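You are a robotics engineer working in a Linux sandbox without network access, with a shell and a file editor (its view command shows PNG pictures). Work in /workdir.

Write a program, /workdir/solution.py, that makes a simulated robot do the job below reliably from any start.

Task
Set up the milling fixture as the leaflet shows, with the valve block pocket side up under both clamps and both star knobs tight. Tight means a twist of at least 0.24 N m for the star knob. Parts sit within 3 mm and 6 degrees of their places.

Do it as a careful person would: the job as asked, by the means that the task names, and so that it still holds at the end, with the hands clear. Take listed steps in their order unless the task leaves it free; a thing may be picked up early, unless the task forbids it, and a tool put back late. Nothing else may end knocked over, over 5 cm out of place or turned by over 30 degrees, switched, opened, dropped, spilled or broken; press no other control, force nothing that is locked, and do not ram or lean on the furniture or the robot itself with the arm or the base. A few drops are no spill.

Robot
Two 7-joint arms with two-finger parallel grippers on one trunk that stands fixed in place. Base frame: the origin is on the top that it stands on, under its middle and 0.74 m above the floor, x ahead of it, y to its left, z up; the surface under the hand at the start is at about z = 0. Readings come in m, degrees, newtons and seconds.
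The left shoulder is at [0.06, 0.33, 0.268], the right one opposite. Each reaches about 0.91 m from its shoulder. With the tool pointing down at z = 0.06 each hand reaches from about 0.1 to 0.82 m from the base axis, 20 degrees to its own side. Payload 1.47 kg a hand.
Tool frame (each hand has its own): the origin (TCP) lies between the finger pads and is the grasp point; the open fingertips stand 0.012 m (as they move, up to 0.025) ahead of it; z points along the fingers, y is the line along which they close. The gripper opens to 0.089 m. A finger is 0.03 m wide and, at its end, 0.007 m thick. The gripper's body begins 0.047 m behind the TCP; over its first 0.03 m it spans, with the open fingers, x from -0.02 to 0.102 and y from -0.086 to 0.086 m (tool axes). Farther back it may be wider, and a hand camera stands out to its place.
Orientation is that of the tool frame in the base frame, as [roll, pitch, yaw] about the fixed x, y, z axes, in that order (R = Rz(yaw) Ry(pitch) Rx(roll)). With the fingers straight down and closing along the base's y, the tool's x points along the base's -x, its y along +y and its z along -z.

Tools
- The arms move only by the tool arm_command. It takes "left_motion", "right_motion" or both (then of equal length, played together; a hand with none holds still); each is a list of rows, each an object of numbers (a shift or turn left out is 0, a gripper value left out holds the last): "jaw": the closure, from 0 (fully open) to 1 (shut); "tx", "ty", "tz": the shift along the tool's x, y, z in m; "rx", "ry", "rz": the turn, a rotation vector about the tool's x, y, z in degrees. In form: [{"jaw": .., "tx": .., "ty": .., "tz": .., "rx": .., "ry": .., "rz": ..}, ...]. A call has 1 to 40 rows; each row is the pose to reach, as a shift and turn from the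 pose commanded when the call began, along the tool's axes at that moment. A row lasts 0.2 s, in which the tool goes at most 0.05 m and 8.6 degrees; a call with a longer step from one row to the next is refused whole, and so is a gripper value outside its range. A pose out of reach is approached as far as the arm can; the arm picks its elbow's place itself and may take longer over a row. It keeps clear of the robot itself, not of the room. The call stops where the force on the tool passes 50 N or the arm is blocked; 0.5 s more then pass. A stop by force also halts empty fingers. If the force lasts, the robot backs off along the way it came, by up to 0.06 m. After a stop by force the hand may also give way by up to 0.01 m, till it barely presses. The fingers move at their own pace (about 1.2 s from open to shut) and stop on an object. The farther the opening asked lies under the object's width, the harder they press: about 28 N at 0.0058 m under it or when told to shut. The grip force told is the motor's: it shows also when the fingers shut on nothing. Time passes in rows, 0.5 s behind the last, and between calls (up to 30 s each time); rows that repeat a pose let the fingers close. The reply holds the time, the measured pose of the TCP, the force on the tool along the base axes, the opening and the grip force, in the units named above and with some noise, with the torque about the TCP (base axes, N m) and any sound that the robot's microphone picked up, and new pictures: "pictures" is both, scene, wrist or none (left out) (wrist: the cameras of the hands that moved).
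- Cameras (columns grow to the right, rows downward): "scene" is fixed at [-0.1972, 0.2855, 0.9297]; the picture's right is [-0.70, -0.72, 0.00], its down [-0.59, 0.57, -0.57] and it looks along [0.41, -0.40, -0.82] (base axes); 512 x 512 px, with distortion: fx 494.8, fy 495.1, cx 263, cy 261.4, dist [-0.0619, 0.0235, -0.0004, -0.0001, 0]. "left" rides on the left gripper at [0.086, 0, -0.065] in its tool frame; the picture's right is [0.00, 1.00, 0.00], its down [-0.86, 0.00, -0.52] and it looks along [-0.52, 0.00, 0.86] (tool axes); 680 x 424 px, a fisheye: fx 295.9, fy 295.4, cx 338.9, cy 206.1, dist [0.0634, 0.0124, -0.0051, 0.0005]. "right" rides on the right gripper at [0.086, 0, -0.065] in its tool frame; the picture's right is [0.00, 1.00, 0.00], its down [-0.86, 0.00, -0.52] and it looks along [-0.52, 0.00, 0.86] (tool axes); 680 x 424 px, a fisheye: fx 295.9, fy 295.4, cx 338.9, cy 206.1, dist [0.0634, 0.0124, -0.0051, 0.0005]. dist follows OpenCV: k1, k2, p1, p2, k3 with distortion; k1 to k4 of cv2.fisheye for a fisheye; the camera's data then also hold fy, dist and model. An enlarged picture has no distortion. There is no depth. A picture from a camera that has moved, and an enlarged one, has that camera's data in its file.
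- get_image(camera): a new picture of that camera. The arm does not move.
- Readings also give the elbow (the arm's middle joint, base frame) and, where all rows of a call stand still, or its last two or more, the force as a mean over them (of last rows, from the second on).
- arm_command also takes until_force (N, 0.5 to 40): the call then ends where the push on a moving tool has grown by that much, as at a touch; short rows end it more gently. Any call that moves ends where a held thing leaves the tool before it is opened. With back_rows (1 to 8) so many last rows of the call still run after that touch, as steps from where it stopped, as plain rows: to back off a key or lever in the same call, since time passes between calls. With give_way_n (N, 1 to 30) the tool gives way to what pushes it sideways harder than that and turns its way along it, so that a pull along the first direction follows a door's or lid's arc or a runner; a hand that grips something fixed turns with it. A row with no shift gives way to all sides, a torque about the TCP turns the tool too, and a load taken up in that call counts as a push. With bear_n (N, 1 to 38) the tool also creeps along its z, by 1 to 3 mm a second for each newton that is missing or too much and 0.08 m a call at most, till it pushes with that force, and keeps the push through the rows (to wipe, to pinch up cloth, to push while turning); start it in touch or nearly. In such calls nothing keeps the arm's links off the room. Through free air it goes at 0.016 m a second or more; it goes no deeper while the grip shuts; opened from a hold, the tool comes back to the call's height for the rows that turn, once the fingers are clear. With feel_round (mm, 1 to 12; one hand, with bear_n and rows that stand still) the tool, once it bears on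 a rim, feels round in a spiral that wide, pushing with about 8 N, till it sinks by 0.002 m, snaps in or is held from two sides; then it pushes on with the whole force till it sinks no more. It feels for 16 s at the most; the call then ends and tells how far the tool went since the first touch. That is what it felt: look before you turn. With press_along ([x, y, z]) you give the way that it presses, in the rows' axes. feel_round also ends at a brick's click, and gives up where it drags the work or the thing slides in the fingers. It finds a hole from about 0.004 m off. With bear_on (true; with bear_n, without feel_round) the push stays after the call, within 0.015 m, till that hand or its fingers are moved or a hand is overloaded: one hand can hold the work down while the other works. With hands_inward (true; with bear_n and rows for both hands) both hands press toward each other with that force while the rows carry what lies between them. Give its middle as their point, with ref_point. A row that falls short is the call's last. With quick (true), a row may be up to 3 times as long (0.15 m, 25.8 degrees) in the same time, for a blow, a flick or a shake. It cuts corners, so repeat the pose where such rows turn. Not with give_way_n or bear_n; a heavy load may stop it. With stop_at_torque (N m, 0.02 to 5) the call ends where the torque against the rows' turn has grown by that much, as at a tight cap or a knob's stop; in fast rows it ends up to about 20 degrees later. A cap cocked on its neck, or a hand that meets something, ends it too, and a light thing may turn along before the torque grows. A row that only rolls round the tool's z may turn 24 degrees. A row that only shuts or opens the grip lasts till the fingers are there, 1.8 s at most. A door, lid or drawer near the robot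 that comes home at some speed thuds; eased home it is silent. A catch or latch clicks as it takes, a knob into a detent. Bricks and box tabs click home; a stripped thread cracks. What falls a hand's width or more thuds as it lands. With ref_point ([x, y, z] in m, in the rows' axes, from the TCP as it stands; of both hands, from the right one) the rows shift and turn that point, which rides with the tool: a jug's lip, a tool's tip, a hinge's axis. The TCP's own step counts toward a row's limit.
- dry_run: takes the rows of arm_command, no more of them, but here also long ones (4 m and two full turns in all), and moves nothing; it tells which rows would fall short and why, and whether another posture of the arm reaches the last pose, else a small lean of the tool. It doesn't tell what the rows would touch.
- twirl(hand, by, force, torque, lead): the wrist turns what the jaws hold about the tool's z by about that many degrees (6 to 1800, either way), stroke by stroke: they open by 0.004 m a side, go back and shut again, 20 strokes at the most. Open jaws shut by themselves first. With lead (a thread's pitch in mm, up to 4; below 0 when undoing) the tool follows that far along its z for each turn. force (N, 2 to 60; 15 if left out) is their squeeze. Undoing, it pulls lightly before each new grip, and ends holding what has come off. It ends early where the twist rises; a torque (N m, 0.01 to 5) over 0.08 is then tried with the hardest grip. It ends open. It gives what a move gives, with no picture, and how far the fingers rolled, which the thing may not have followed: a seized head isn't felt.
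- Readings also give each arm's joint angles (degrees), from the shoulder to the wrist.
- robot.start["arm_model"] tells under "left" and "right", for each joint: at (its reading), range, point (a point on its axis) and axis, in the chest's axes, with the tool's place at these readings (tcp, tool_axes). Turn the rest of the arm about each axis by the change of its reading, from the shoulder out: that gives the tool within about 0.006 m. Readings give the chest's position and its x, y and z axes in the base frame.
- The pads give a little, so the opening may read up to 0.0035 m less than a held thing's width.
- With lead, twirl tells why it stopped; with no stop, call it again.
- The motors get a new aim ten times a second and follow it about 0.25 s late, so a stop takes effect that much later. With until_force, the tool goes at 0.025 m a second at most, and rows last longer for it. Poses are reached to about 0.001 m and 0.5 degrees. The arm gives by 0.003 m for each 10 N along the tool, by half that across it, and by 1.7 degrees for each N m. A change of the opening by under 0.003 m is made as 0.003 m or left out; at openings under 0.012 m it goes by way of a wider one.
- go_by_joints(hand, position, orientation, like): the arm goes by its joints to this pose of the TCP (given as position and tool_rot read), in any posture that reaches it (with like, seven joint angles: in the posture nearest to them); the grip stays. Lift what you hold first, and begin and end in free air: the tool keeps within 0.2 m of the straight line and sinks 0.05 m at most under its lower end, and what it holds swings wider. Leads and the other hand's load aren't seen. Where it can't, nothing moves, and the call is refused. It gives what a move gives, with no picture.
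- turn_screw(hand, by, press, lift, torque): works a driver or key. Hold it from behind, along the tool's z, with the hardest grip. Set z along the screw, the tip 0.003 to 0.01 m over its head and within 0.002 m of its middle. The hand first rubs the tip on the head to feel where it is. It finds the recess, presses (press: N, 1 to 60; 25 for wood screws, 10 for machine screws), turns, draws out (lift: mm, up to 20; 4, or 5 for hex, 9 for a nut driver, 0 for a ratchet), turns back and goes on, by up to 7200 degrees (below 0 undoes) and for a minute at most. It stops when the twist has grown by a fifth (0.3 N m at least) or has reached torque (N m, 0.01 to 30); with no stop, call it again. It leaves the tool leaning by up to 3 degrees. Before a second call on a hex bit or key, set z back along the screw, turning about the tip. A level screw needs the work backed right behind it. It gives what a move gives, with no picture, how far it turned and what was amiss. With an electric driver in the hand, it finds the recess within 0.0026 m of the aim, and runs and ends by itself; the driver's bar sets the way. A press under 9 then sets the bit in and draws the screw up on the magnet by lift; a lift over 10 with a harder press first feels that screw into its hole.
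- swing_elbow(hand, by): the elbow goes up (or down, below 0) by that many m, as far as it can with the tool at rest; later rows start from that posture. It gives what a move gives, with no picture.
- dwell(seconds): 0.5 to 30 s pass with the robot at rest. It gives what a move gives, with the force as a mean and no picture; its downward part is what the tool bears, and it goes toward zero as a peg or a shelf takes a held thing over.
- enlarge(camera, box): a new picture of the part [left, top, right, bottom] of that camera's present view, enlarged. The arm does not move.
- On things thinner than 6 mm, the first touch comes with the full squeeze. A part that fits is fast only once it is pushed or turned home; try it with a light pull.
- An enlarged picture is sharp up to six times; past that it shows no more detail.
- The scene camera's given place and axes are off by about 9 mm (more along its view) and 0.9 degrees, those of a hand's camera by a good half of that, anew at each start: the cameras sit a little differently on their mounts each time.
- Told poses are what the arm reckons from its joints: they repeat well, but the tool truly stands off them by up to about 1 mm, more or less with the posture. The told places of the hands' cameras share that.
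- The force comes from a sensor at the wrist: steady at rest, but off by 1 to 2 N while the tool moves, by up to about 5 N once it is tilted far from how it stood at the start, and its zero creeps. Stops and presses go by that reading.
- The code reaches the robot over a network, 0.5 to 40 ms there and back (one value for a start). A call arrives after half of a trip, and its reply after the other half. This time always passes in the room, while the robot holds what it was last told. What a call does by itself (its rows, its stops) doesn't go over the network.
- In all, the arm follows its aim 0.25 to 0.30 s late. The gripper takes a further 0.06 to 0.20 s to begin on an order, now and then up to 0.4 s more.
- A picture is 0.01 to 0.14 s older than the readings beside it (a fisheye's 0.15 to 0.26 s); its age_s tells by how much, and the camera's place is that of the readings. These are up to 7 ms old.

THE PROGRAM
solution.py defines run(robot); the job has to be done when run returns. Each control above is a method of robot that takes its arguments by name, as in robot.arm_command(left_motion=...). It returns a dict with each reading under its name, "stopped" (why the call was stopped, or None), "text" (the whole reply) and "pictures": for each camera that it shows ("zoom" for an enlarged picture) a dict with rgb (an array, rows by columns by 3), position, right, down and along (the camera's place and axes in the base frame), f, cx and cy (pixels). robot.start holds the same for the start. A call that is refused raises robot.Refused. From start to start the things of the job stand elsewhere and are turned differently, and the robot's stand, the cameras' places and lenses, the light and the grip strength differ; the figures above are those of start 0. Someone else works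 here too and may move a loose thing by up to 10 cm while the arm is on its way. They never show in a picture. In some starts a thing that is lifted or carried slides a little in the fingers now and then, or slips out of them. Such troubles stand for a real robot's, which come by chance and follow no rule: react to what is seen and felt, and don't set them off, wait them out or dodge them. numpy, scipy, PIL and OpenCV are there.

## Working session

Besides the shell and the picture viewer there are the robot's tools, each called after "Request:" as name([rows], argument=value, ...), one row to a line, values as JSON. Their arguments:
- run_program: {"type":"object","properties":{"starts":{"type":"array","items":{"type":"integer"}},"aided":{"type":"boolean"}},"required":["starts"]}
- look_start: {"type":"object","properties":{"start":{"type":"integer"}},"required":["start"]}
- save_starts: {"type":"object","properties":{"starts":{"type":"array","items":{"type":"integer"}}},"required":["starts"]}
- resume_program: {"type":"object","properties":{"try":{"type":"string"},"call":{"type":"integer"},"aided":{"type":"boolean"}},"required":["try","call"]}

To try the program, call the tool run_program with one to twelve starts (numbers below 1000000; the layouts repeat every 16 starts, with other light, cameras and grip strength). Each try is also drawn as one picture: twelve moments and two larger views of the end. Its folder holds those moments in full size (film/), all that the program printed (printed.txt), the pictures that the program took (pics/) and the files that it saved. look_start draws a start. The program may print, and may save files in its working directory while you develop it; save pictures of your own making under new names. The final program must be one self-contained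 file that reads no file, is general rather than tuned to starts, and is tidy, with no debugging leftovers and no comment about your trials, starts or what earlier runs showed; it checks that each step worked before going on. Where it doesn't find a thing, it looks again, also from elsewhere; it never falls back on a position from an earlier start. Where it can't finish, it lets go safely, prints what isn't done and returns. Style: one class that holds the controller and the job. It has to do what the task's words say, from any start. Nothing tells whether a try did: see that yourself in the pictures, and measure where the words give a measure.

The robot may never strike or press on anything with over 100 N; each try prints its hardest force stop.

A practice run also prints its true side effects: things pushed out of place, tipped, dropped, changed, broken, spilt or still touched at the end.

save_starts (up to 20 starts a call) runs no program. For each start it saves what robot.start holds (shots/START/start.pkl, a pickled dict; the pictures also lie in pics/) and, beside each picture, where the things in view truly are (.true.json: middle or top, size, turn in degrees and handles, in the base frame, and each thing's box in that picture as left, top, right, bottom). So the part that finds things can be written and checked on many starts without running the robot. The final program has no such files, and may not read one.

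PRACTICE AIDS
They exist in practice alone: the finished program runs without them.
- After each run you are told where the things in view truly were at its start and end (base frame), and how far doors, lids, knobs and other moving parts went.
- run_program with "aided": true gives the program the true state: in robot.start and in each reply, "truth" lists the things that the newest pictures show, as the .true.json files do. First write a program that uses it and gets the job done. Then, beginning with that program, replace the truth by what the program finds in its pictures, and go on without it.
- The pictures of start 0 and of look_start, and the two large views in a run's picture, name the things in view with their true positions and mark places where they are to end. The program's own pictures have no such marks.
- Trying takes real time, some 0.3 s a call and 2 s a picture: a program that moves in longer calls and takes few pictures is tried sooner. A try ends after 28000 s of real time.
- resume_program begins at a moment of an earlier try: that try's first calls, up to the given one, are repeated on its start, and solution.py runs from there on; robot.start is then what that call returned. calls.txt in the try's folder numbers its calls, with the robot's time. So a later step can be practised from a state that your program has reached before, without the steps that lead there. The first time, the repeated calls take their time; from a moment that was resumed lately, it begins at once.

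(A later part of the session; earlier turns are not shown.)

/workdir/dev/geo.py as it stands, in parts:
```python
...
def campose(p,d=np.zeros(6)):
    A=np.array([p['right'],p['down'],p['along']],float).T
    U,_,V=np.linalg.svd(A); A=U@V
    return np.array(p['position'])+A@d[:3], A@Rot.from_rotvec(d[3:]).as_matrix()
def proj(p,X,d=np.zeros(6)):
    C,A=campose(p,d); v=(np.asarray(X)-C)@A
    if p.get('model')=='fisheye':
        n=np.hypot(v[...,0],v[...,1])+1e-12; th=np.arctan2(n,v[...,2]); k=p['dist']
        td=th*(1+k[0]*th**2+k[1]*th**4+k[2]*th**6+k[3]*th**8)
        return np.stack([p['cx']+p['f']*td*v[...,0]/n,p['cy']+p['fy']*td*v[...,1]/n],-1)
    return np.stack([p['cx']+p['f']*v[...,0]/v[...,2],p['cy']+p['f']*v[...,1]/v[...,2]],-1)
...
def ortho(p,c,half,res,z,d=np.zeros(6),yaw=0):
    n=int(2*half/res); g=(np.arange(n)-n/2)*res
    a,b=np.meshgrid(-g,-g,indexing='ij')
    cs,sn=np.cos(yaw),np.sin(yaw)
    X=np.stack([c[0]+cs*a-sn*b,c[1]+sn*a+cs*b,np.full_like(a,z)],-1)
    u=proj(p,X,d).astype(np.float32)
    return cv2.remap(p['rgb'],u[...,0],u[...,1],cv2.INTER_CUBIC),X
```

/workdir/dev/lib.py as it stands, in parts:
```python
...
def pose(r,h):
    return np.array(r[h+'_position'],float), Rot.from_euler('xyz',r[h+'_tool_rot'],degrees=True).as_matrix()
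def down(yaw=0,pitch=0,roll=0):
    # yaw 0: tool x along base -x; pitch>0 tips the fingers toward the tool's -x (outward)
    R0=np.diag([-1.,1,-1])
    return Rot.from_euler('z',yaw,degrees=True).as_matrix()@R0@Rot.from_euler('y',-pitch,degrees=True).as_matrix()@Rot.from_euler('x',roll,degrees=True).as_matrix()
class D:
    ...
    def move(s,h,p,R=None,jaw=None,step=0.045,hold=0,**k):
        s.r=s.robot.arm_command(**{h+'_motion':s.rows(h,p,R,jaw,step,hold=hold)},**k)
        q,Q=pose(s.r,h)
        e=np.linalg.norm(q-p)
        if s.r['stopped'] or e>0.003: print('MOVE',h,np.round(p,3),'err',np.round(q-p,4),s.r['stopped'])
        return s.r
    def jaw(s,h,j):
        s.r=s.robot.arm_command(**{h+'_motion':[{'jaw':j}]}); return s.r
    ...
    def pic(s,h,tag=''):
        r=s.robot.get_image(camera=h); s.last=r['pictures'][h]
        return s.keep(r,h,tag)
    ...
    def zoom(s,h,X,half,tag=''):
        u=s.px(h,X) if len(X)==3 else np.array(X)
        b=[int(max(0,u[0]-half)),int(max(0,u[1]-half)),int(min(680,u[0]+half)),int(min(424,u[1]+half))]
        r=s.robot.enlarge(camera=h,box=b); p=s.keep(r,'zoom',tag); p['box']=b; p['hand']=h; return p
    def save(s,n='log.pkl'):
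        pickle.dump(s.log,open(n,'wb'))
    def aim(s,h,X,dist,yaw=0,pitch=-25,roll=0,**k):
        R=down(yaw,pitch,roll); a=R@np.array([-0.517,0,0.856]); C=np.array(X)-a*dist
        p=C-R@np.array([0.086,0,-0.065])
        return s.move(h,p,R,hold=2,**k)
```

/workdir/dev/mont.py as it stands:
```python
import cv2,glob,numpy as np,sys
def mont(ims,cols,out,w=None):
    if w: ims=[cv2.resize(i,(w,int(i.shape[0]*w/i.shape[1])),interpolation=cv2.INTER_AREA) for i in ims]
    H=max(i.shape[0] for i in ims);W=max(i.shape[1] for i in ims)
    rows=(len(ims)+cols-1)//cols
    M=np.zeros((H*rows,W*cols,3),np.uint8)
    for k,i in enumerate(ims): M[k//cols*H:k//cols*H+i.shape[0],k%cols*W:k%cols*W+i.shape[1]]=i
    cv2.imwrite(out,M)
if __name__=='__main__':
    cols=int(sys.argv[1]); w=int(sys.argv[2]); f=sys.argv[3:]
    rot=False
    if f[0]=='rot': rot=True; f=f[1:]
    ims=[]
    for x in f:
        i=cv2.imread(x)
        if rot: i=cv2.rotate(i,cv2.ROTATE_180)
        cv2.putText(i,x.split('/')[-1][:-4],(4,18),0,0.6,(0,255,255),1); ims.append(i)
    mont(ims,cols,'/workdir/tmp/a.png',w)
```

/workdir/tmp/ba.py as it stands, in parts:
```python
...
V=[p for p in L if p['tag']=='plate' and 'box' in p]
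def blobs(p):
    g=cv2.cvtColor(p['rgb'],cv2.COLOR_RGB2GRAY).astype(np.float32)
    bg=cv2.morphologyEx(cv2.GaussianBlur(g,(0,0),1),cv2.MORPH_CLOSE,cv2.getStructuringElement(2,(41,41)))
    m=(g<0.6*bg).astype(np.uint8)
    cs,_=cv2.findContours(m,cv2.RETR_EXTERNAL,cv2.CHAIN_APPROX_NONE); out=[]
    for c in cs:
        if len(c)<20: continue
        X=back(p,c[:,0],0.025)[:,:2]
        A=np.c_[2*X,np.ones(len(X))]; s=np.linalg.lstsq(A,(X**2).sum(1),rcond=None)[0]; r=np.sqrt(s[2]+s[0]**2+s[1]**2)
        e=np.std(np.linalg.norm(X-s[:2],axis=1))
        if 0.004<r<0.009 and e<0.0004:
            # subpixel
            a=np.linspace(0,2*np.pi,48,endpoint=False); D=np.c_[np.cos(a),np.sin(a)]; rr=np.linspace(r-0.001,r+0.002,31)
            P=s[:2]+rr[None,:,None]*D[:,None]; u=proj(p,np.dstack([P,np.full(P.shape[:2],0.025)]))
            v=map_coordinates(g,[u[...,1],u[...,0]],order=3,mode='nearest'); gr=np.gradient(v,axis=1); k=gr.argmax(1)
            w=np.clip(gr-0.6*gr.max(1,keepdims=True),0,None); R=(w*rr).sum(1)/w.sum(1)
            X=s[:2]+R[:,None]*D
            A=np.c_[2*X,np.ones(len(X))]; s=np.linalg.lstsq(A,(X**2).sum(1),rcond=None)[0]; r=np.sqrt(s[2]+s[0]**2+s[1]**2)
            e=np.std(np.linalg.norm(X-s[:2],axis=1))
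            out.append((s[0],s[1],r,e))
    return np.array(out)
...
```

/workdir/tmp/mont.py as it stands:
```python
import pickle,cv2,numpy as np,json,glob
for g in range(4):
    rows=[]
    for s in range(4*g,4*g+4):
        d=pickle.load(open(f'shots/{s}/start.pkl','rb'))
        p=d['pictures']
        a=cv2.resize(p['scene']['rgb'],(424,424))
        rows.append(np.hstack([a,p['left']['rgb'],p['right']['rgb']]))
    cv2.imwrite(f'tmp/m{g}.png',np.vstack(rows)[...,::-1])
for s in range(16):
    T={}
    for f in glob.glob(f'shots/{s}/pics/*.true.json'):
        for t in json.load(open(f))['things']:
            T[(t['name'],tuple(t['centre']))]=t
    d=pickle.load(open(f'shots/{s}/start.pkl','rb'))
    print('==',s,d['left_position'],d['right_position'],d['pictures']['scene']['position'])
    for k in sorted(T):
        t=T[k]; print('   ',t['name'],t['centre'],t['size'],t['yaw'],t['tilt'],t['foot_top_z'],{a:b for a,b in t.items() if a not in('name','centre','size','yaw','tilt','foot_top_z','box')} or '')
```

```bash
cd /workdir; sed -i 's|R=(w\*rr).sum(1)/w.sum(1)|w+=1e-9; R=(w*rr).sum(1)/w.sum(1)|' tmp/ba.py; python3 tmp/ba.py
```

```text
[[ 0.3314 -0.3328  0.0062  0.0001]
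 [ 0.2951  0.0044  0.0082  0.0007]
 [ 0.2904 -0.026   0.006   0.0001]
 [ 0.2878 -0.1496  0.0058  0.    ]
 [ 0.275  -0.3332  0.0052  0.0002]
 [ 0.2496 -0.0948  0.0058  0.0001]
 [ 0.2316 -0.032   0.0058  0.0001]
 [ 0.231  -0.2039  0.0058  0.0001]
 [ 0.2307 -0.2666  0.0058  0.0001]
 [ 0.219  -0.1756  0.005   0.0001]
 [ 0.2191 -0.125   0.0071  0.    ]
 [ 0.2132 -0.0946  0.0058  0.0001]
 [ 0.173  -0.0255  0.006   0.0001]
 [ 0.172  -0.2726  0.006   0.0001]]
[[ 0.2951  0.0044]
 [ 0.2904 -0.026 ]
 [ 0.2878 -0.1496]
 [ 0.2496 -0.0948]
 [ 0.2316 -0.032 ]
 [ 0.231  -0.2039]
 [ 0.2307 -0.2666]
 [ 0.219  -0.1756]
 [ 0.2191 -0.125 ]
 [ 0.2132 -0.0946]
 [ 0.173  -0.0255]
 [ 0.172  -0.2726]
 [ 0.2915 -0.2734]
 [ 0.2991 -0.2429]]
left 62 rms 0.20152867175590156 [-1.0356 -0.7091 -4.3708] [-0.1083 -0.1061 -0.714 ]
0 [295.9832   9.0019  25.    ] 0 0.0
1 [287.7481 -27.5192  30.937 ] 3 12.01172803629757
2 [ 286.8495 -150.3774   30.3456] 6 11.688221833856836
3 [248.1448 -96.2908  30.34  ] 6 11.710903164043444
4 [229.5393 -33.9101  30.0333] 5 11.73300448245888
5 [ 230.8161 -205.1644   30.564 ] 7 11.689461052566456
6 [ 231.3229 -267.6265   30.6227] 4 11.686152984391532
7 [ 218.5123 -177.0503   30.5175] 7 10.078883905018214
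8 [ 218.1374 -126.6963   30.3163] 7 14.132019796881913
9 [211.8797 -96.5334  30.2705] 7 11.718870194257516
10 [171.0439 -28.3302  30.6623] 5 11.98089027493929
11 [ 172.9435 -274.0689   31.0213] 4 12.086887539605781
12 [ 291.9471 -275.8536   25.    ] 1 12.06986290173752
13 [ 344.0017 -283.6949   25.    ] 0 0.0
0 [-0.0121 -0.1422] [0.0628 0.0735]
1 [-0.1289  0.0189] [0.15   0.0482]
2 [-0.212 -0.309] [0.0373 0.0472]
3 [-0.0382  0.298 ] [0.1175 0.11  ]
4 [0.4105 0.2036] [0.0683 0.1223]
5 [0.1409 0.0751] [0.1085 0.064 ]
6 [-0.1046 -0.1069] [0.0416 0.0384]
right 64 rms 0.3217035252938794 [ 1.5144 -2.5365  9.6717] [-0.1517 -0.8621  0.386 ]
0 [298.835    8.2567  25.    ] 0 0.0
1 [290.7058 -26.6866  25.    ] 1 12.787484512992739
2 [ 286.3058 -151.5735   29.8467] 5 12.423157807438116
3 [248.3949 -96.8695  29.0052] 7 12.51849940716406
4 [230.562  -34.2639  28.7531] 5 12.568447268350333
5 [ 229.7409 -205.7302   29.1516] 7 12.456510370489271
6 [ 229.2596 -268.0831   29.3988] 5 12.38628711798083
7 [ 217.7709 -177.4076   29.0633] 7 10.787188474102983
8 [ 217.9969 -126.9542   29.023 ] 7 15.100031473183916
9 [212.0784 -96.6693  29.0547] 7 12.560284660570773
10 [172.0931 -27.8372  29.2882] 5 13.060791938331333
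11 [ 170.8355 -273.8747   29.8029] 5 12.880451890955111
12 [ 287.2352 -273.9005   31.1901] 3 12.816392433241548
13 [ 236.751  -268.7194   25.    ] 0 0.0
7 [-0.1253 -0.1158] [0.1467 0.1104]
8 [0.1036 0.1502] [0.1583 0.1027]
9 [-0.2608  0.3428] [0.1927 0.078 ]
10 [ 0.2115 -0.002 ] [0.1492 0.0957]
11 [-0.247  -0.0694] [0.2361 0.2285]
12 [ 0.8655 -0.0802] [0.3234 0.1304]
13 [-0.3868 -0.2572] [0.2604 0.1545]
```

```bash
cd /workdir; cat > dev/e3.py <<'E'
import time
def run(robot):
    d=D(robot); h='right'
    def row(p0,R0,p,R):
        return dict(zip(('tx','ty','tz','rx','ry','rz'),[float(x) for x in np.r_[R0.T@(np.array(p)-p0),Rot.from_matrix(R0.T@R).as_rotvec(degrees=True)]]))
    d.move('left',[0.25,0.45,0.3],down(0))
    d.move(h,[0.33,-0.33,0.2],down(90))
    r=d.move(h,[0.33,-0.33,0.2],down(179)); print(r['text'])
    p0,R0=pose(d.r,h); first=True
    for lean in (0,10,20,30,40):
        rows=[row(p0,R0,[0.33,-0.33,0.03],down(179,lean and 0))]
        rows=[row(p0,R0,[0.06+rr,-0.33,0.035],down(179,lean)) for rr in np.arange(0.26,0.07,-0.01)]
        t=time.time(); r=robot.dry_run(right_motion=rows); print(lean,time.time()-t,r['text'][:700])
        if first: print({k:v for k,v in r.items() if k!='text'}); first=False
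    d.move(h,[0.33,-0.33,0.2],down(90))
    # gripper portrait
    d.move(h,[0.30,-0.33,0.25],down(90))
    d.move('left',[0.30,0.10,0.27],down(-90))
    X=np.array([0.30,0.10,0.31])
    d.aim(h,X,0.30,90,59); print(d.r['right_position'],d.r['right_tool_rot'])
    for j in (0,0.3,0.5,0.7,0.85,1):
        r=d.jaw('left',j); print(j,r['left_finger_gap'],r['left_grip_force'],r['clock'])
        p=d.zoom(h,X,105,'grip'); p['l']=pose(d.r,'left'); p['gap']=r['left_finger_gap']
        p=d.pic('left','own'); p['gap']=r['left_finger_gap']
    d.move('left',[0.30,0.10,0.27],down(0),jaw=0.7,hold=3)
    p=d.zoom(h,X,150,'grip'); p['l']=pose(d.r,'left'); p['gap']=d.r['left_finger_gap']
    d.save()
E
cat dev/lib.py dev/e3.py > solution.py
```

```text
(no output)
```

Request:
run_program(starts=[0])

```text
start 0: the program ran to its end; ended at 29 s after 32 calls; force stops 0; side effects: none; picture: runs/006_start0/film.png
truly, at the start (base frame, m): rest button middle [0.334, -0.189, 0.013], turned 49.0 degrees; rest button middle [0.107, -0.552, 0.013], turned 30.0 degrees; rest button middle [0.407, -0.529, 0.013], turned -77.0 degrees; thick locating pin middle [0.124, -0.093, 0.023], turned -91.0 degrees; thin locating pin middle [0.336, -0.391, 0.029], turned -89.0 degrees; tooling ball middle [0.131, -0.21, 0.027], turned 47.0 degrees; valve block middle [0.196, 0.205, 0.012], turned -41.0 degrees; heel post middle [0.464, -0.465, 0.01], turned -105.0 degrees; strap clamp middle [0.344, 0.045, 0.006], turned -136.0 degrees; thick washer middle [0.394, -0.338, 0.032], turned -89.0 degrees; heel post middle [0.143, -0.401, 0.028], turned -108.0 degrees; strap clamp middle [0.36, 0.168, 0.006], turned 47.0 degrees; thick washer middle [0.394, -0.39,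 0.032], turned -89.0 degrees; star knob middle [0.328, -0.055, 0.014], turned 31.0 degrees; star knob middle [0.161, 0.059, 0.014], turned -13.0 degrees; fixture parts holder middle [0.336, -0.417, 0.017], turned -89.0 degrees
truly, at the end (base frame, m): rest button middle [0.334, -0.189, 0.013], turned 49.0 degrees; rest button middle [0.407, -0.529, 0.013], turned -77.0 degrees; thick locating pin middle [0.124, -0.093, 0.023], turned -91.0 degrees; thin locating pin middle [0.336, -0.391, 0.029], turned -89.0 degrees; tooling ball middle [0.131, -0.21, 0.027], turned 47.0 degrees; valve block middle [0.196, 0.205, 0.012], turned -41.0 degrees; heel post middle [0.464, -0.465, 0.01], turned -105.0 degrees; strap clamp middle [0.344, 0.045, 0.006], turned -136.0 degrees; thick washer middle [0.394, -0.338, 0.032], turned -89.0 degrees; heel post middle [0.143, -0.401, 0.028], turned -108.0 degrees; strap clamp middle [0.36, 0.168, 0.006], turned 47.0 degrees; thick washer middle [0.394, -0.39, 0.032], turned -89.0 degrees; star knob middle [0.328, -0.055, 0.014], turned 31.0 degrees; star knob middle [0.161, 0.059, 0.014], turned -13.0 degrees; leaflet middle [0.554, -0.132, 0.133], turned -89.0 degrees
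clock: 9.1
left_position: [0.2502, 0.4496, 0.3001]
left_tool_rot: [180.0, 0.0, -180.0]
left_wrist_force: [-0.1, 0.0, 0.1]
left_torque: [0.0, -0.02, -0.01]
left_finger_gap: 0.089
left_grip_force: 0.0
left_joint angles: [40.2, -75.1, -34.7, 141.3, -35.1, 107.2, -161.6]
left_elbow: [-0.1281, 0.529, 0.3849]
right_position: [0.3302, -0.33, 0.2]
right_tool_rot: [-179.6, -0.1, -0.9]
right_wrist_force: [-0.2, 0.1, 0.3]
right_torque: [-0.01, -0.03, -0.01]
right_finger_gap: 0.089
right_grip_force: 0.0
right_joint angles: [-6.4, -40.2, 5.6, 155.9, 4.4, 64.2, -3.2]
right_elbow: [-0.088, -0.308, 0.5252]
right joints allow a turn about the tool's z of: [240.0, -250.0]
chest position: [-0.0001, -0.0001, 0.2681]
chest axes: [[1.0, 0.0, 0.0], [0.0, 1.0, 0.0], [0.0, 0.0, 1.0]]
0 0.3967578411102295 right hand would fall short: row 11, 12, 13, 14, 15, 16, 17, 18, 19 (row 11: joint 2, 4 at its end (1 is at the shoulder); short by 0.01 m and 1.0 degrees; no clear posture reaches the last pose from here)
{'stopped': None, 'right hand would fall short': 'row 11, 12, 13, 14, 15, 16, 17, 18, 19 (row 11: joint 2, 4 at its end (1 is at the shoulder); short by 0.01 m and 1.0 degrees; no clear posture reaches the last pose from here)', 'pictures': {}}
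10 0.3341388702392578 right hand would fall short: row 15, 16, 17, 18, 19 (row 15: joint 4 at its end (1 is at the shoulder); short by 0.01 m and 0.0 degrees; no clear posture reaches the last pose from here)
20 0.4359705448150635 right hand would fall short: row 18, 19 (row 18: the arm would meet the robot's body; short by 0.008 m and 0.0 degrees; no clear posture reaches the last pose from here)
30 0.46770620346069336 right hand would fall short: row 19 (row 19: the arm would meet the robot's body; short by 0.008 m and 0.0 degrees; no clear posture reaches the last pose from here)
40 0.5225529670715332 right hand would fall short: row 19 (row 19: the arm would meet the robot's body; short by 0.008 m and 0.0 degrees; no clear posture reaches the last pose from here)
[0.3002, -0.1004, 0.3494] [179.6, 58.9, -90.6]
0 0.089 0.0 19.5
0.3 0.0621 0.1 20.7
0.5 0.0448 0.1 21.9
0.7 0.0269 0.0 23.1
0.85 0.0128 0.1 24.4
1 0.0 22.3 25.6
```

```bash
cd /workdir; python3 - <<'E'
import pickle,cv2,numpy as np,sys
sys.path.insert(0,'dev')
from mont import mont
from geo import *
L=pickle.load(open('runs/006_start0/log.pkl','rb'))
d=pickle.load(open('tmp/ba_right.pkl','rb'))[:6]
ims=[]
G=[p for p in L if p['tag']=='grip']
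for p in [G[0],G[2],G[3],G[5],G[6]]:
    t,R=p['l']; res=0.0004
    a=np.arange(-0.12,0.12,res); b=np.arange(-0.17,0.05,res); A,B=np.meshgrid(a,b)
    if p is G[6]: T=np.stack([A+0.02,0*A,B],-1); 
    else: T=np.stack([0*A+ (0.015 if (R.T@(p['position']-t))[0]>0 else -0.015),A,B],-1)
    u=proj(p,T@R.T+t,d).astype(np.float32)
    i=cv2.remap(p['rgb'],u[...,0],u[...,1],1)[...,::-1]; i=np.clip(255*(i/255.)**0.6,0,255).astype(np.uint8).copy()
    off=0.02 if p is G[6] else 0
    for x in np.arange(-0.1,0.13,0.02):
        c=int((x-off+0.12)/res); cv2.line(i,(c,0),(c,600),(0,160,0),1); cv2.putText(i,f'{x*1e3:.0f}',(c+1,12),0,0.4,(0,0,255))
    for z in np.arange(-0.16,0.05,0.02):
        c=int((z+0.17)/res); cv2.line(i,(0,c),(600,c),(0,160,0),1); cv2.putText(i,f'{z*1e3:.0f}',(1,c-1),0,0.4,(0,0,255))
    cv2.putText(i,str(p['gap']),(500,540),0,0.6,(0,0,255)); ims.append(i)
O=[p for p in L if p['tag']=='own']
ims.append(np.vstack([cv2.resize(O[k]['rgb'][150:,...,::-1],(600,242)) for k in (3,5)]))
mont(ims,3,'tmp/b.png')
E
```

```text
(no output)
```

View /workdir/tmp/b.png

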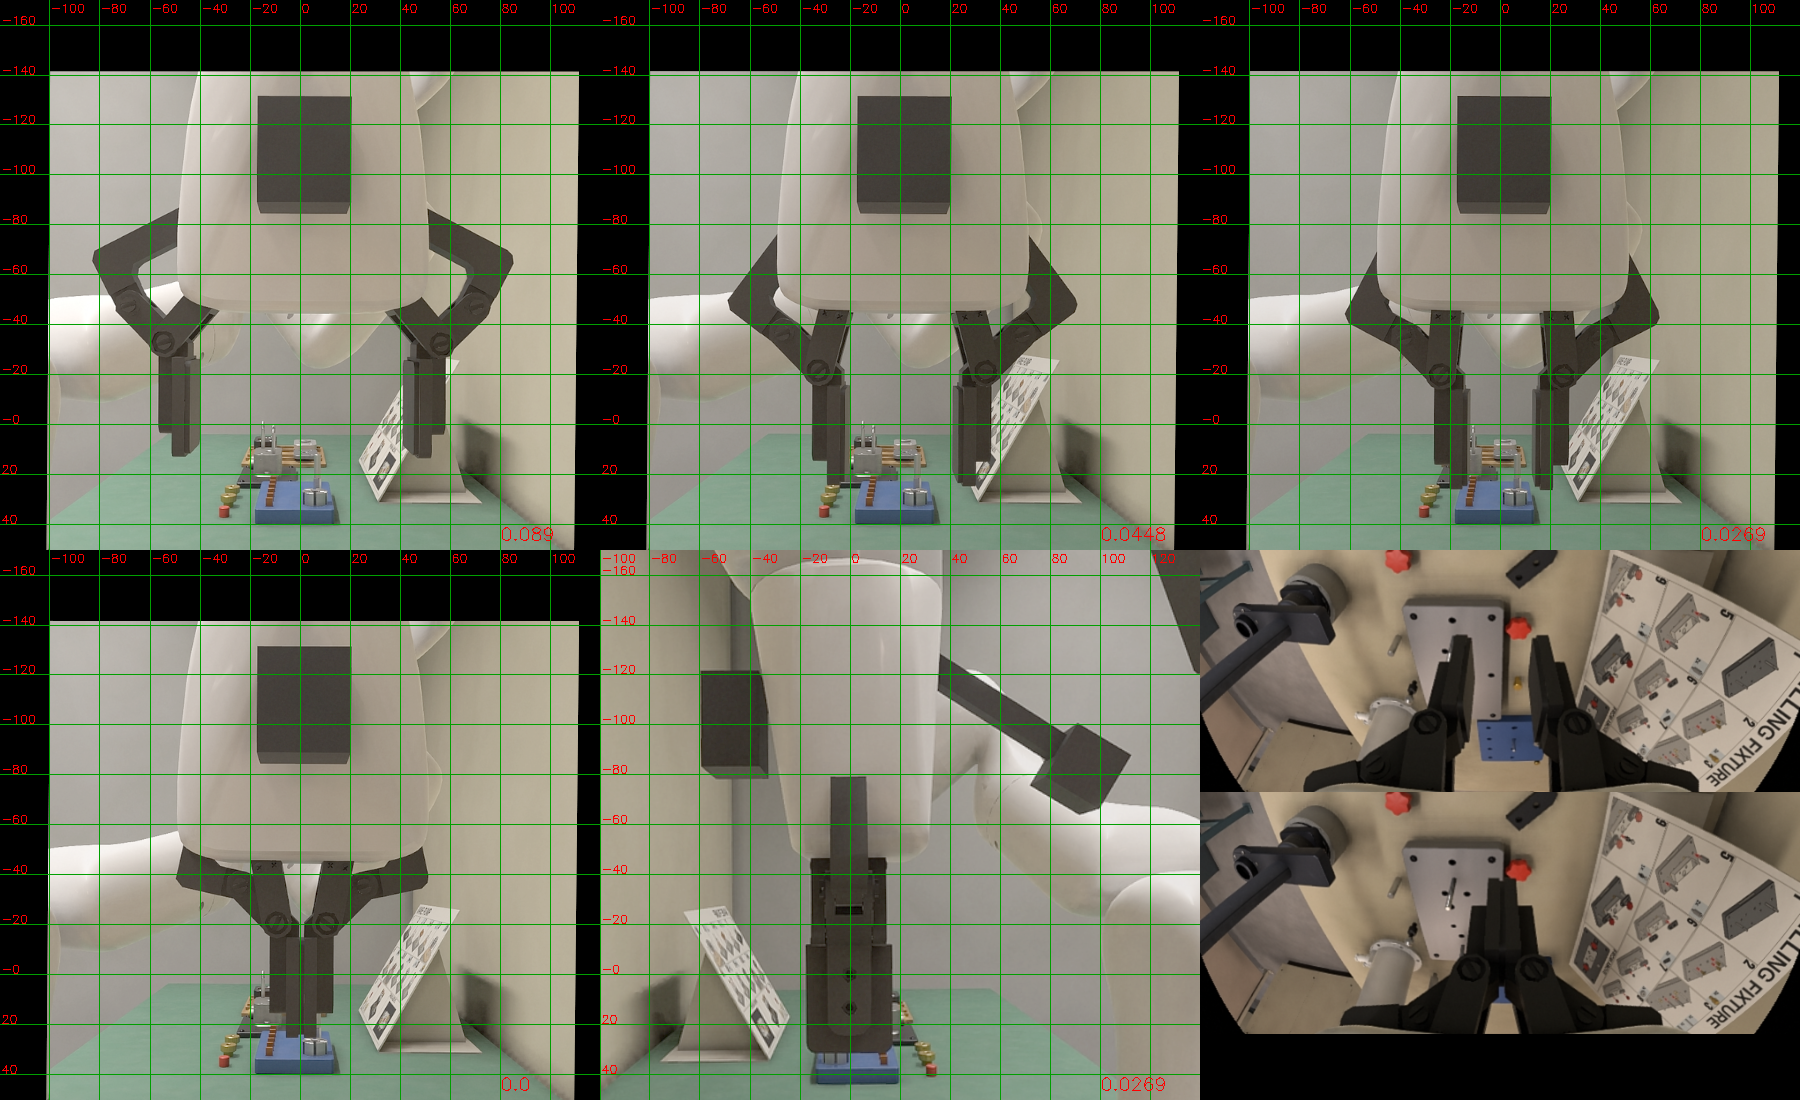

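```bash
cd /workdir; cat > dev/e4.py <<'E'
def run(robot):
    d=D(robot); P=np.array([0.295,-0.04,0.03])
    d.move('right',[0.25,-0.5,0.3],down(45))
    h='left'
    for yaw,pitch,roll,dist,off in [(0,-30,0,.36,0),(0,-30,0,.2,.06),(0,-30,0,.2,-.06),(0,0,0,.24,0),(-50,-20,0,.25,.04),(-100,-20,0,.25,-.04),(-150,-10,0,.3,0),(-90,10,0,.24,0),(30,-20,0,.25,0)]:
        d.aim(h,P+[0,off,0],dist,yaw,pitch,roll)
        d.zoom(h,P+[0,off/2,0],200,'plate')
    d.aim(h,P+[0,0,0.03],.3,0,20); d.zoom(h,P+[0,0.086,0.04],60,'stud')
    d.aim(h,P+[0,0.086,0.03],.26,-90,30); d.zoom(h,P+[0,0.086,0.04],60,'stud')
    d.move(h,[0.3,0.1,0.25],down(-60))
    for n,X,yaw,dist in [('post',[0.459,-0.117,0.028],-60,.24),('pin',[0.405,-0.162,0.023],-70,.24),('knob',[0.429,0.039,0.014],-60,.22)]:
        d.aim(h,X,dist,yaw,32); d.zoom(h,X,56,n); print(n,d.r['left_position'])
    d.move(h,[0.3,0.1,0.25],down(-60))
    for n,X,yaw,dist,half in [('knobtop',[0.429,0.039,0.028],0,.2,56),('clamp',[0.325,0.169,0.012],0,.2,75),('block',[0.166,0.182,0.024],-90,.2,115)]:
        d.aim(h,X,dist,yaw,-31); d.zoom(h,X,half,n)
    d.move(h,[0.3,0.4,0.25],down(-60))
    h='right'
    d.move(h,[0.3,-0.5,0.25],down(90))
    for n,X,yaw,dist in [('ball',[0.417,-0.288,0.027],85,.25),('button',[0.413,-0.367,0.013],90,.22),('washer',[0.353,-0.314,0.032],90,.22)]:
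        d.aim(h,X,dist,yaw,35); d.zoom(h,X,56,n); print(n,d.r['right_position'])
    d.move(h,[0.3,-0.4,0.25],down(90))
    d.aim(h,[0.353,-0.314,0.032],.19,90,-31); d.zoom(h,[0.353,-0.314,0.032],56,'washertop')
    P=np.array([0.295,-0.04,0.03])
    for yaw,pitch,roll,dist,off in [(90,-30,0,.36,0),(90,-30,0,.2,.06),(90,-30,0,.2,-.06),(90,0,0,.24,0),(50,-20,0,.25,.04),(150,-20,0,.25,-.04),(200,-10,0,.3,0),(0,-20,0,.25,0)]:
        if yaw==0: d.aim(h,P+[0,off,0],dist,100,pitch,roll)
        d.aim(h,P+[0,off,0],dist,yaw,pitch,roll)
        d.zoom(h,P+[0,off/2,0],200,'plate')
    d.save()
E
cat dev/lib.py dev/e4.py > solution.py
```

```text
(no output)
```

Request:
run_program(starts=[8])

```text
start 8: the program ran to its end; ended at 67 s after 65 calls; force stops 0; side effects: none; picture: runs/007_start8/film.png
truly, at the start (base frame, m): rest button middle [0.455, -0.308, 0.013], turned 39.0 degrees; rest button middle [0.413, -0.367, 0.013], turned -160.0 degrees; rest button middle [0.181, -0.409, 0.013], turned -72.0 degrees; thick locating pin middle [0.405, -0.162, 0.023], turned 5.0 degrees; thin locating pin middle [0.295, -0.314, 0.029], turned -90.0 degrees; tooling ball middle [0.417, -0.288, 0.027], turned 17.0 degrees; valve block middle [0.166, 0.182, 0.012], turned 179.0 degrees; heel post middle [0.459, -0.117, 0.028], turned 90.0 degrees; strap clamp middle [0.414, 0.236, 0.006], turned 91.0 degrees; thick washer middle [0.353, -0.262, 0.032], turned -90.0 degrees; heel post middle [0.431, -0.225, 0.028], turned -138.0 degrees; strap clamp middle [0.325, 0.169, 0.006], turned 14.0 degrees; thick washer middle [0.353, -0.314, 0.032], turned -90.0 degrees; star knob middle [0.429, 0.039, 0.014], turned 23.0 degrees; star knob middle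 [0.237, 0.319, 0.014], turned 117.0 degrees; leaflet middle [0.598, 0.008, 0.133], turned -86.0 degrees
truly, at the end (base frame, m): rest button middle [0.455, -0.308, 0.013], turned 39.0 degrees; rest button middle [0.413, -0.367, 0.013], turned -160.0 degrees; rest button middle [0.181, -0.409, 0.013], turned -72.0 degrees; thick locating pin middle [0.405, -0.162, 0.023], turned 5.0 degrees; thin locating pin middle [0.295, -0.314, 0.029], turned -90.0 degrees; tooling ball middle [0.417, -0.288, 0.027], turned 17.0 degrees; valve block middle [0.166, 0.182, 0.012], turned 179.0 degrees; heel post middle [0.459, -0.117, 0.028], turned 90.0 degrees; strap clamp middle [0.414, 0.236, 0.006], turned 91.0 degrees; thick washer middle [0.353, -0.262, 0.032], turned -90.0 degrees; heel post middle [0.431, -0.225, 0.028], turned -138.0 degrees; strap clamp middle [0.325, 0.169, 0.006], turned 14.0 degrees; thick washer middle [0.353, -0.314, 0.032], turned -90.0 degrees; star knob middle [0.429, 0.039, 0.014], turned 23.0 degrees; star knob middle [0.237, 0.319, 0.014], turned 117.0 degrees; leaflet middle [0.598, 0.008, 0.133], turned -86.0 degrees
MOVE left [ 0.325 -0.023  0.231] err [-0.0271 -0.0576 -0.0404] None
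MOVE left [0.295 0.167 0.172] err [-0.017  -0.0263  0.006 ] None
post [0.4053, -0.0241, 0.1256]
pin [0.3693, -0.0625, 0.1223]
knob [0.3839, 0.116, 0.1045]
MOVE left [0.3  0.4  0.25] err [-0.1128 -0.2176 -0.1065] None
ball [0.4065, -0.4095, 0.1235]
button [0.4128, -0.4604, 0.0982]
washer [0.3528, -0.4074, 0.117]
MOVE right [ 0.295 -0.005  0.291] err [ 0.0041 -0.0229 -0.0132] None
MOVE right [0.295 0.058 0.131] err [ 0.0042 -0.0865  0.1464] None
MOVE right [ 0.295 -0.062  0.131] err [0.0041 0.0334 0.1453] None
MOVE right [ 0.286 -0.075  0.185] err [0.0111 0.0631 0.0005] None
MOVE right [ 0.328 -0.028  0.231] err [-0.0303  0.0165 -0.0453] None
MOVE right [ 0.293 -0.03   0.185] err [0.0041 0.0182 0.0007] None
```

```bash
cd /workdir; cat > tmp/ba2.py <<'E'
import sys; sys.path.insert(0,'dev')
from geo import *
from scipy.optimize import least_squares
np.set_printoptions(precision=3,suppress=True,linewidth=150)
src=open('tmp/ba.py').read(); exec(src[src.index('def blobs'):src.index('B=[')].replace('0.025','0.03'))
L=pickle.load(open('runs/007_start8/log.pkl','rb'))
V=[p for p in L if p['tag']=='plate' and 'box' in p]
B=[blobs(p) for p in V]
M=np.array([[56.5,0],[18.1,54.4],[-18.1,54.4],[0,-54.4],[-12.1,-26.2],[-12.1,24.2],[0,117],[0,-117],[58.3,123],[-58.3,123],[58.3,-123],[-58.3,-123]])/1e3
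b=B[0]; c=b[np.argmin(np.hypot(b[:,0]-0.28,b[:,1]+0.0)+1e3*(b[:,2]<0.0066))][:2]-M[5]; print(c)
ref=M+c
obs=[]
for i,(p,b) in enumerate(zip(V,B)):
    for x in b:
        dd=np.linalg.norm(ref-x[:2],axis=1); j=dd.argmin()
        if dd[j]<0.014 and x[3]<0.00012 and j<8: obs.append((i,j,proj(p,[x[0],x[1],0.03]),x[2]))
for hand in ('left','right'):
  for ff in (0,1):
    O=[o for o in obs if V[o[0]]['hand']==hand]
    def f(x):
        P=x[7:].reshape(-1,3)
        return np.concatenate([proj({**V[i],'f':V[i]['f']*(1+ff*x[6])},P[j],x[:6])-u for i,j,u,_ in O]+[(P[:,2]-0.03)*1,x[6:7]])
    s=least_squares(f,np.r_[np.zeros(7),np.c_[ref[:8],np.full(8,0.03)].ravel()],loss='soft_l1',f_scale=0.5,x_scale=1e-3)
    print(hand,len(O),'rms',np.sqrt(np.mean(s.fun**2)),s.x[:3]*1e3,np.degrees(s.x[3:6]),'f',s.x[6]*100)
    P=s.x[7:].reshape(-1,3); c=(P[6]+P[7])/2; e=(P[6]-P[7])[:2]; e/=np.linalg.norm(e); R=np.array([[e[1],-e[0]],e])
    print(c*1e3,np.degrees(np.arctan2(e[1],e[0]))); print(np.c_[(P[:,:2]-c[:2])@R.T,P[:,2]].T*1e3)
    if not ff:
        r=s.fun[:2*len(O)].reshape(-1,2)
        print([r[[o[0]==i for o in O]].mean(0).round(2).tolist() for i in set(o[0] for o in O)])
        pickle.dump((s.x[:6],c,e),open(f'tmp/ba8_{hand}.pkl','wb'))
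E
python3 tmp/ba2.py
```

```text
[ 0.278 -0.046]
left 60 rms 0.35211289384971717 [-0.507  4.206  3.305] [ 0.359 -0.745  0.243] f 6.079268459475596e-21
[279.747 -50.906  30.423] 89.94128112876973
[[  55.858   17.938  -18.03    -0.045  -12.054  -12.032    0.      -0.   ]
 [   0.185   54.108   54.064  -53.835  -25.847   24.104  115.926 -115.926]
 [  30.156   30.543   30.503   30.191   30.344   30.41    30.737   30.108]]
[[0.0, -0.07], [-0.01, 0.13], [0.22, -0.29], [0.33, -0.03], [-0.24, -0.22], [-0.03, 0.54], [1.03, -0.17], [-0.42, -0.03], [-0.49, 0.31]]
left 60 rms 0.35208446413149186 [-0.505  4.194  3.643] [ 0.357 -0.746  0.242] f -0.1764329778254923
[279.746 -50.919  30.469] 89.93957822579432
[[  55.87    17.939  -18.036   -0.046  -12.058  -12.037   -0.       0.   ]
 [   0.201   54.133   54.087  -53.835  -25.841   24.122  115.942 -115.942]
 [  30.177   30.552   30.506   30.204   30.355   30.414   30.825   30.114]]
right 53 rms 0.2268298866806553 [-5.955  4.213 -1.312] [0.449 0.194 0.014] f -3.2233081689401214e-17
[281.419 -57.166  45.678] 89.23187919316939
[[  55.141   16.488  -19.312   -0.392  -12.763  -13.198    0.       0.   ]
 [   6.461   59.576   59.301  -48.318  -20.333   29.798  110.571 -110.571]
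 [  31.653   33.638   33.392   31.435   31.437   31.242   60.409   30.947]]
[[0.13, 0.16], [0.15, -0.13], [-0.34, -0.03], [-0.11, 0.01], [-0.16, 0.0], [0.16, -0.11], [0.05, 0.15], [0.05, 0.03]]
right 53 rms 0.22696208977355417 [-5.945  4.253 -1.265] [0.457 0.192 0.013] f -0.04642507097532046
[281.421 -57.166  45.747] 89.23273953476475
[[  55.151   16.489  -19.316   -0.394  -12.767  -13.202   -0.      -0.   ]
 [   6.459   59.584   59.306  -48.329  -20.34    29.801  110.58  -110.58 ]
 [  31.677   33.665   33.429   31.474   31.468   31.262   60.466   31.028]]
```

```bash
cd /workdir; cat > tmp/prof.py <<'E'
import sys; sys.path.insert(0,'dev')
from geo import *
from mont import mont
L=pickle.load(open('runs/007_start8/log.pkl','rb'))
dl,c,e=pickle.load(open('tmp/ba8_left.pkl','rb')); dr=pickle.load(open('tmp/ba8_right.pkl','rb'))[0]
X={'post':[0.459,-0.117],'pin':[0.405,-0.162],'knob':[0.429,0.039],'ball':[0.417,-0.288],'button':[0.413,-0.367],'washer':[0.353,-0.314],'stud':[c[0],c[1]+0.086]}
ims=[]
for p in L:
    if p['tag'] in X:
        d=dl if p['hand']=='left' else dr; x=np.r_[X[p['tag']],0]; C,_=campose(p,d); v=(C-x)[:2]; v/=np.linalg.norm(v); s=np.array([-v[1],v[0],0])
        res=0.00012; z0={'stud':0.025,'washer':0.0}.get(p['tag'],-0.008); H=0.095 if p['tag']=='stud' else 0.072; res=H/600
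        a=(np.arange(440)-220)*res; b=z0+H-np.arange(600)*res; A,B=np.meshgrid(a,b)
        u=proj(p,x+A[...,None]*s+B[...,None]*[0,0,1],d).astype(np.float32)
        i=cv2.remap(p['rgb'],u[...,0],u[...,1],2)[...,::-1]; i=np.clip(255*(i/255.)**0.7,0,255).astype(np.uint8).copy()
        for t in np.arange(-25,26,5):
            cc=int(round(220+t/1e3/res)); i[::4,np.clip(cc,0,439)]=(0,255,0); cv2.putText(i,str(t),(cc,12),0,0.35,(0,0,255))
        for t in np.arange(0,130,5):
            cc=int(round((z0+H-t/1e3)/res))
            if 0<=cc<600: i[cc,::4]=(0,255,0); cv2.putText(i,str(t),(0,cc),0,0.4,(0,0,255))
        print(p['tag'],np.degrees(np.arctan2(C[2]-z0-0.03,np.linalg.norm((C-x)[:2]))))
        ims.append(i)
mont(ims,4,'tmp/b.png')
ims=[]
for p in L:
    T={'knobtop':([0.429,0.039],0.028,23,.024),'clamp':([0.325,0.169],0.012,14,.045),'block':([0.166,0.182],0.024,179,.07),'washertop':([0.353,-0.314],0.035,0,.015)}.get(p['tag'])
    if T:
        d=dl if p['hand']=='left' else dr; res=T[3]/300
        i,_=ortho(p,T[0],T[3],res,T[1],d,np.radians(T[2]-90)); i=np.clip(255*(i[...,::-1]/255.)**0.7,0,255).astype(np.uint8).copy()
        st=10 if T[3]>0.03 else 5
        for t in np.arange(-70,71,st):
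            cc=int(round(i.shape[0]/2+t/1e3/res))
            if 0<=cc<i.shape[0]: i[::4,cc]=(0,255,0); i[cc,::4]=(0,255,0); cv2.putText(i,str(t),(cc,12),0,0.35,(0,0,255)); cv2.putText(i,str(-t),(0,cc),0,0.35,(0,0,255))
        ims.append(i)
mont(ims[:3],3,'tmp/a.png')
E
python3 tmp/prof.py
```

```text
stud 40.45216262879582
stud 34.30536507552418
post 28.996844982886277
pin 28.183757610168513
knob 26.20971608703123
ball 25.505285796314222
button 22.44719017868923
washer 25.20823684885325
```

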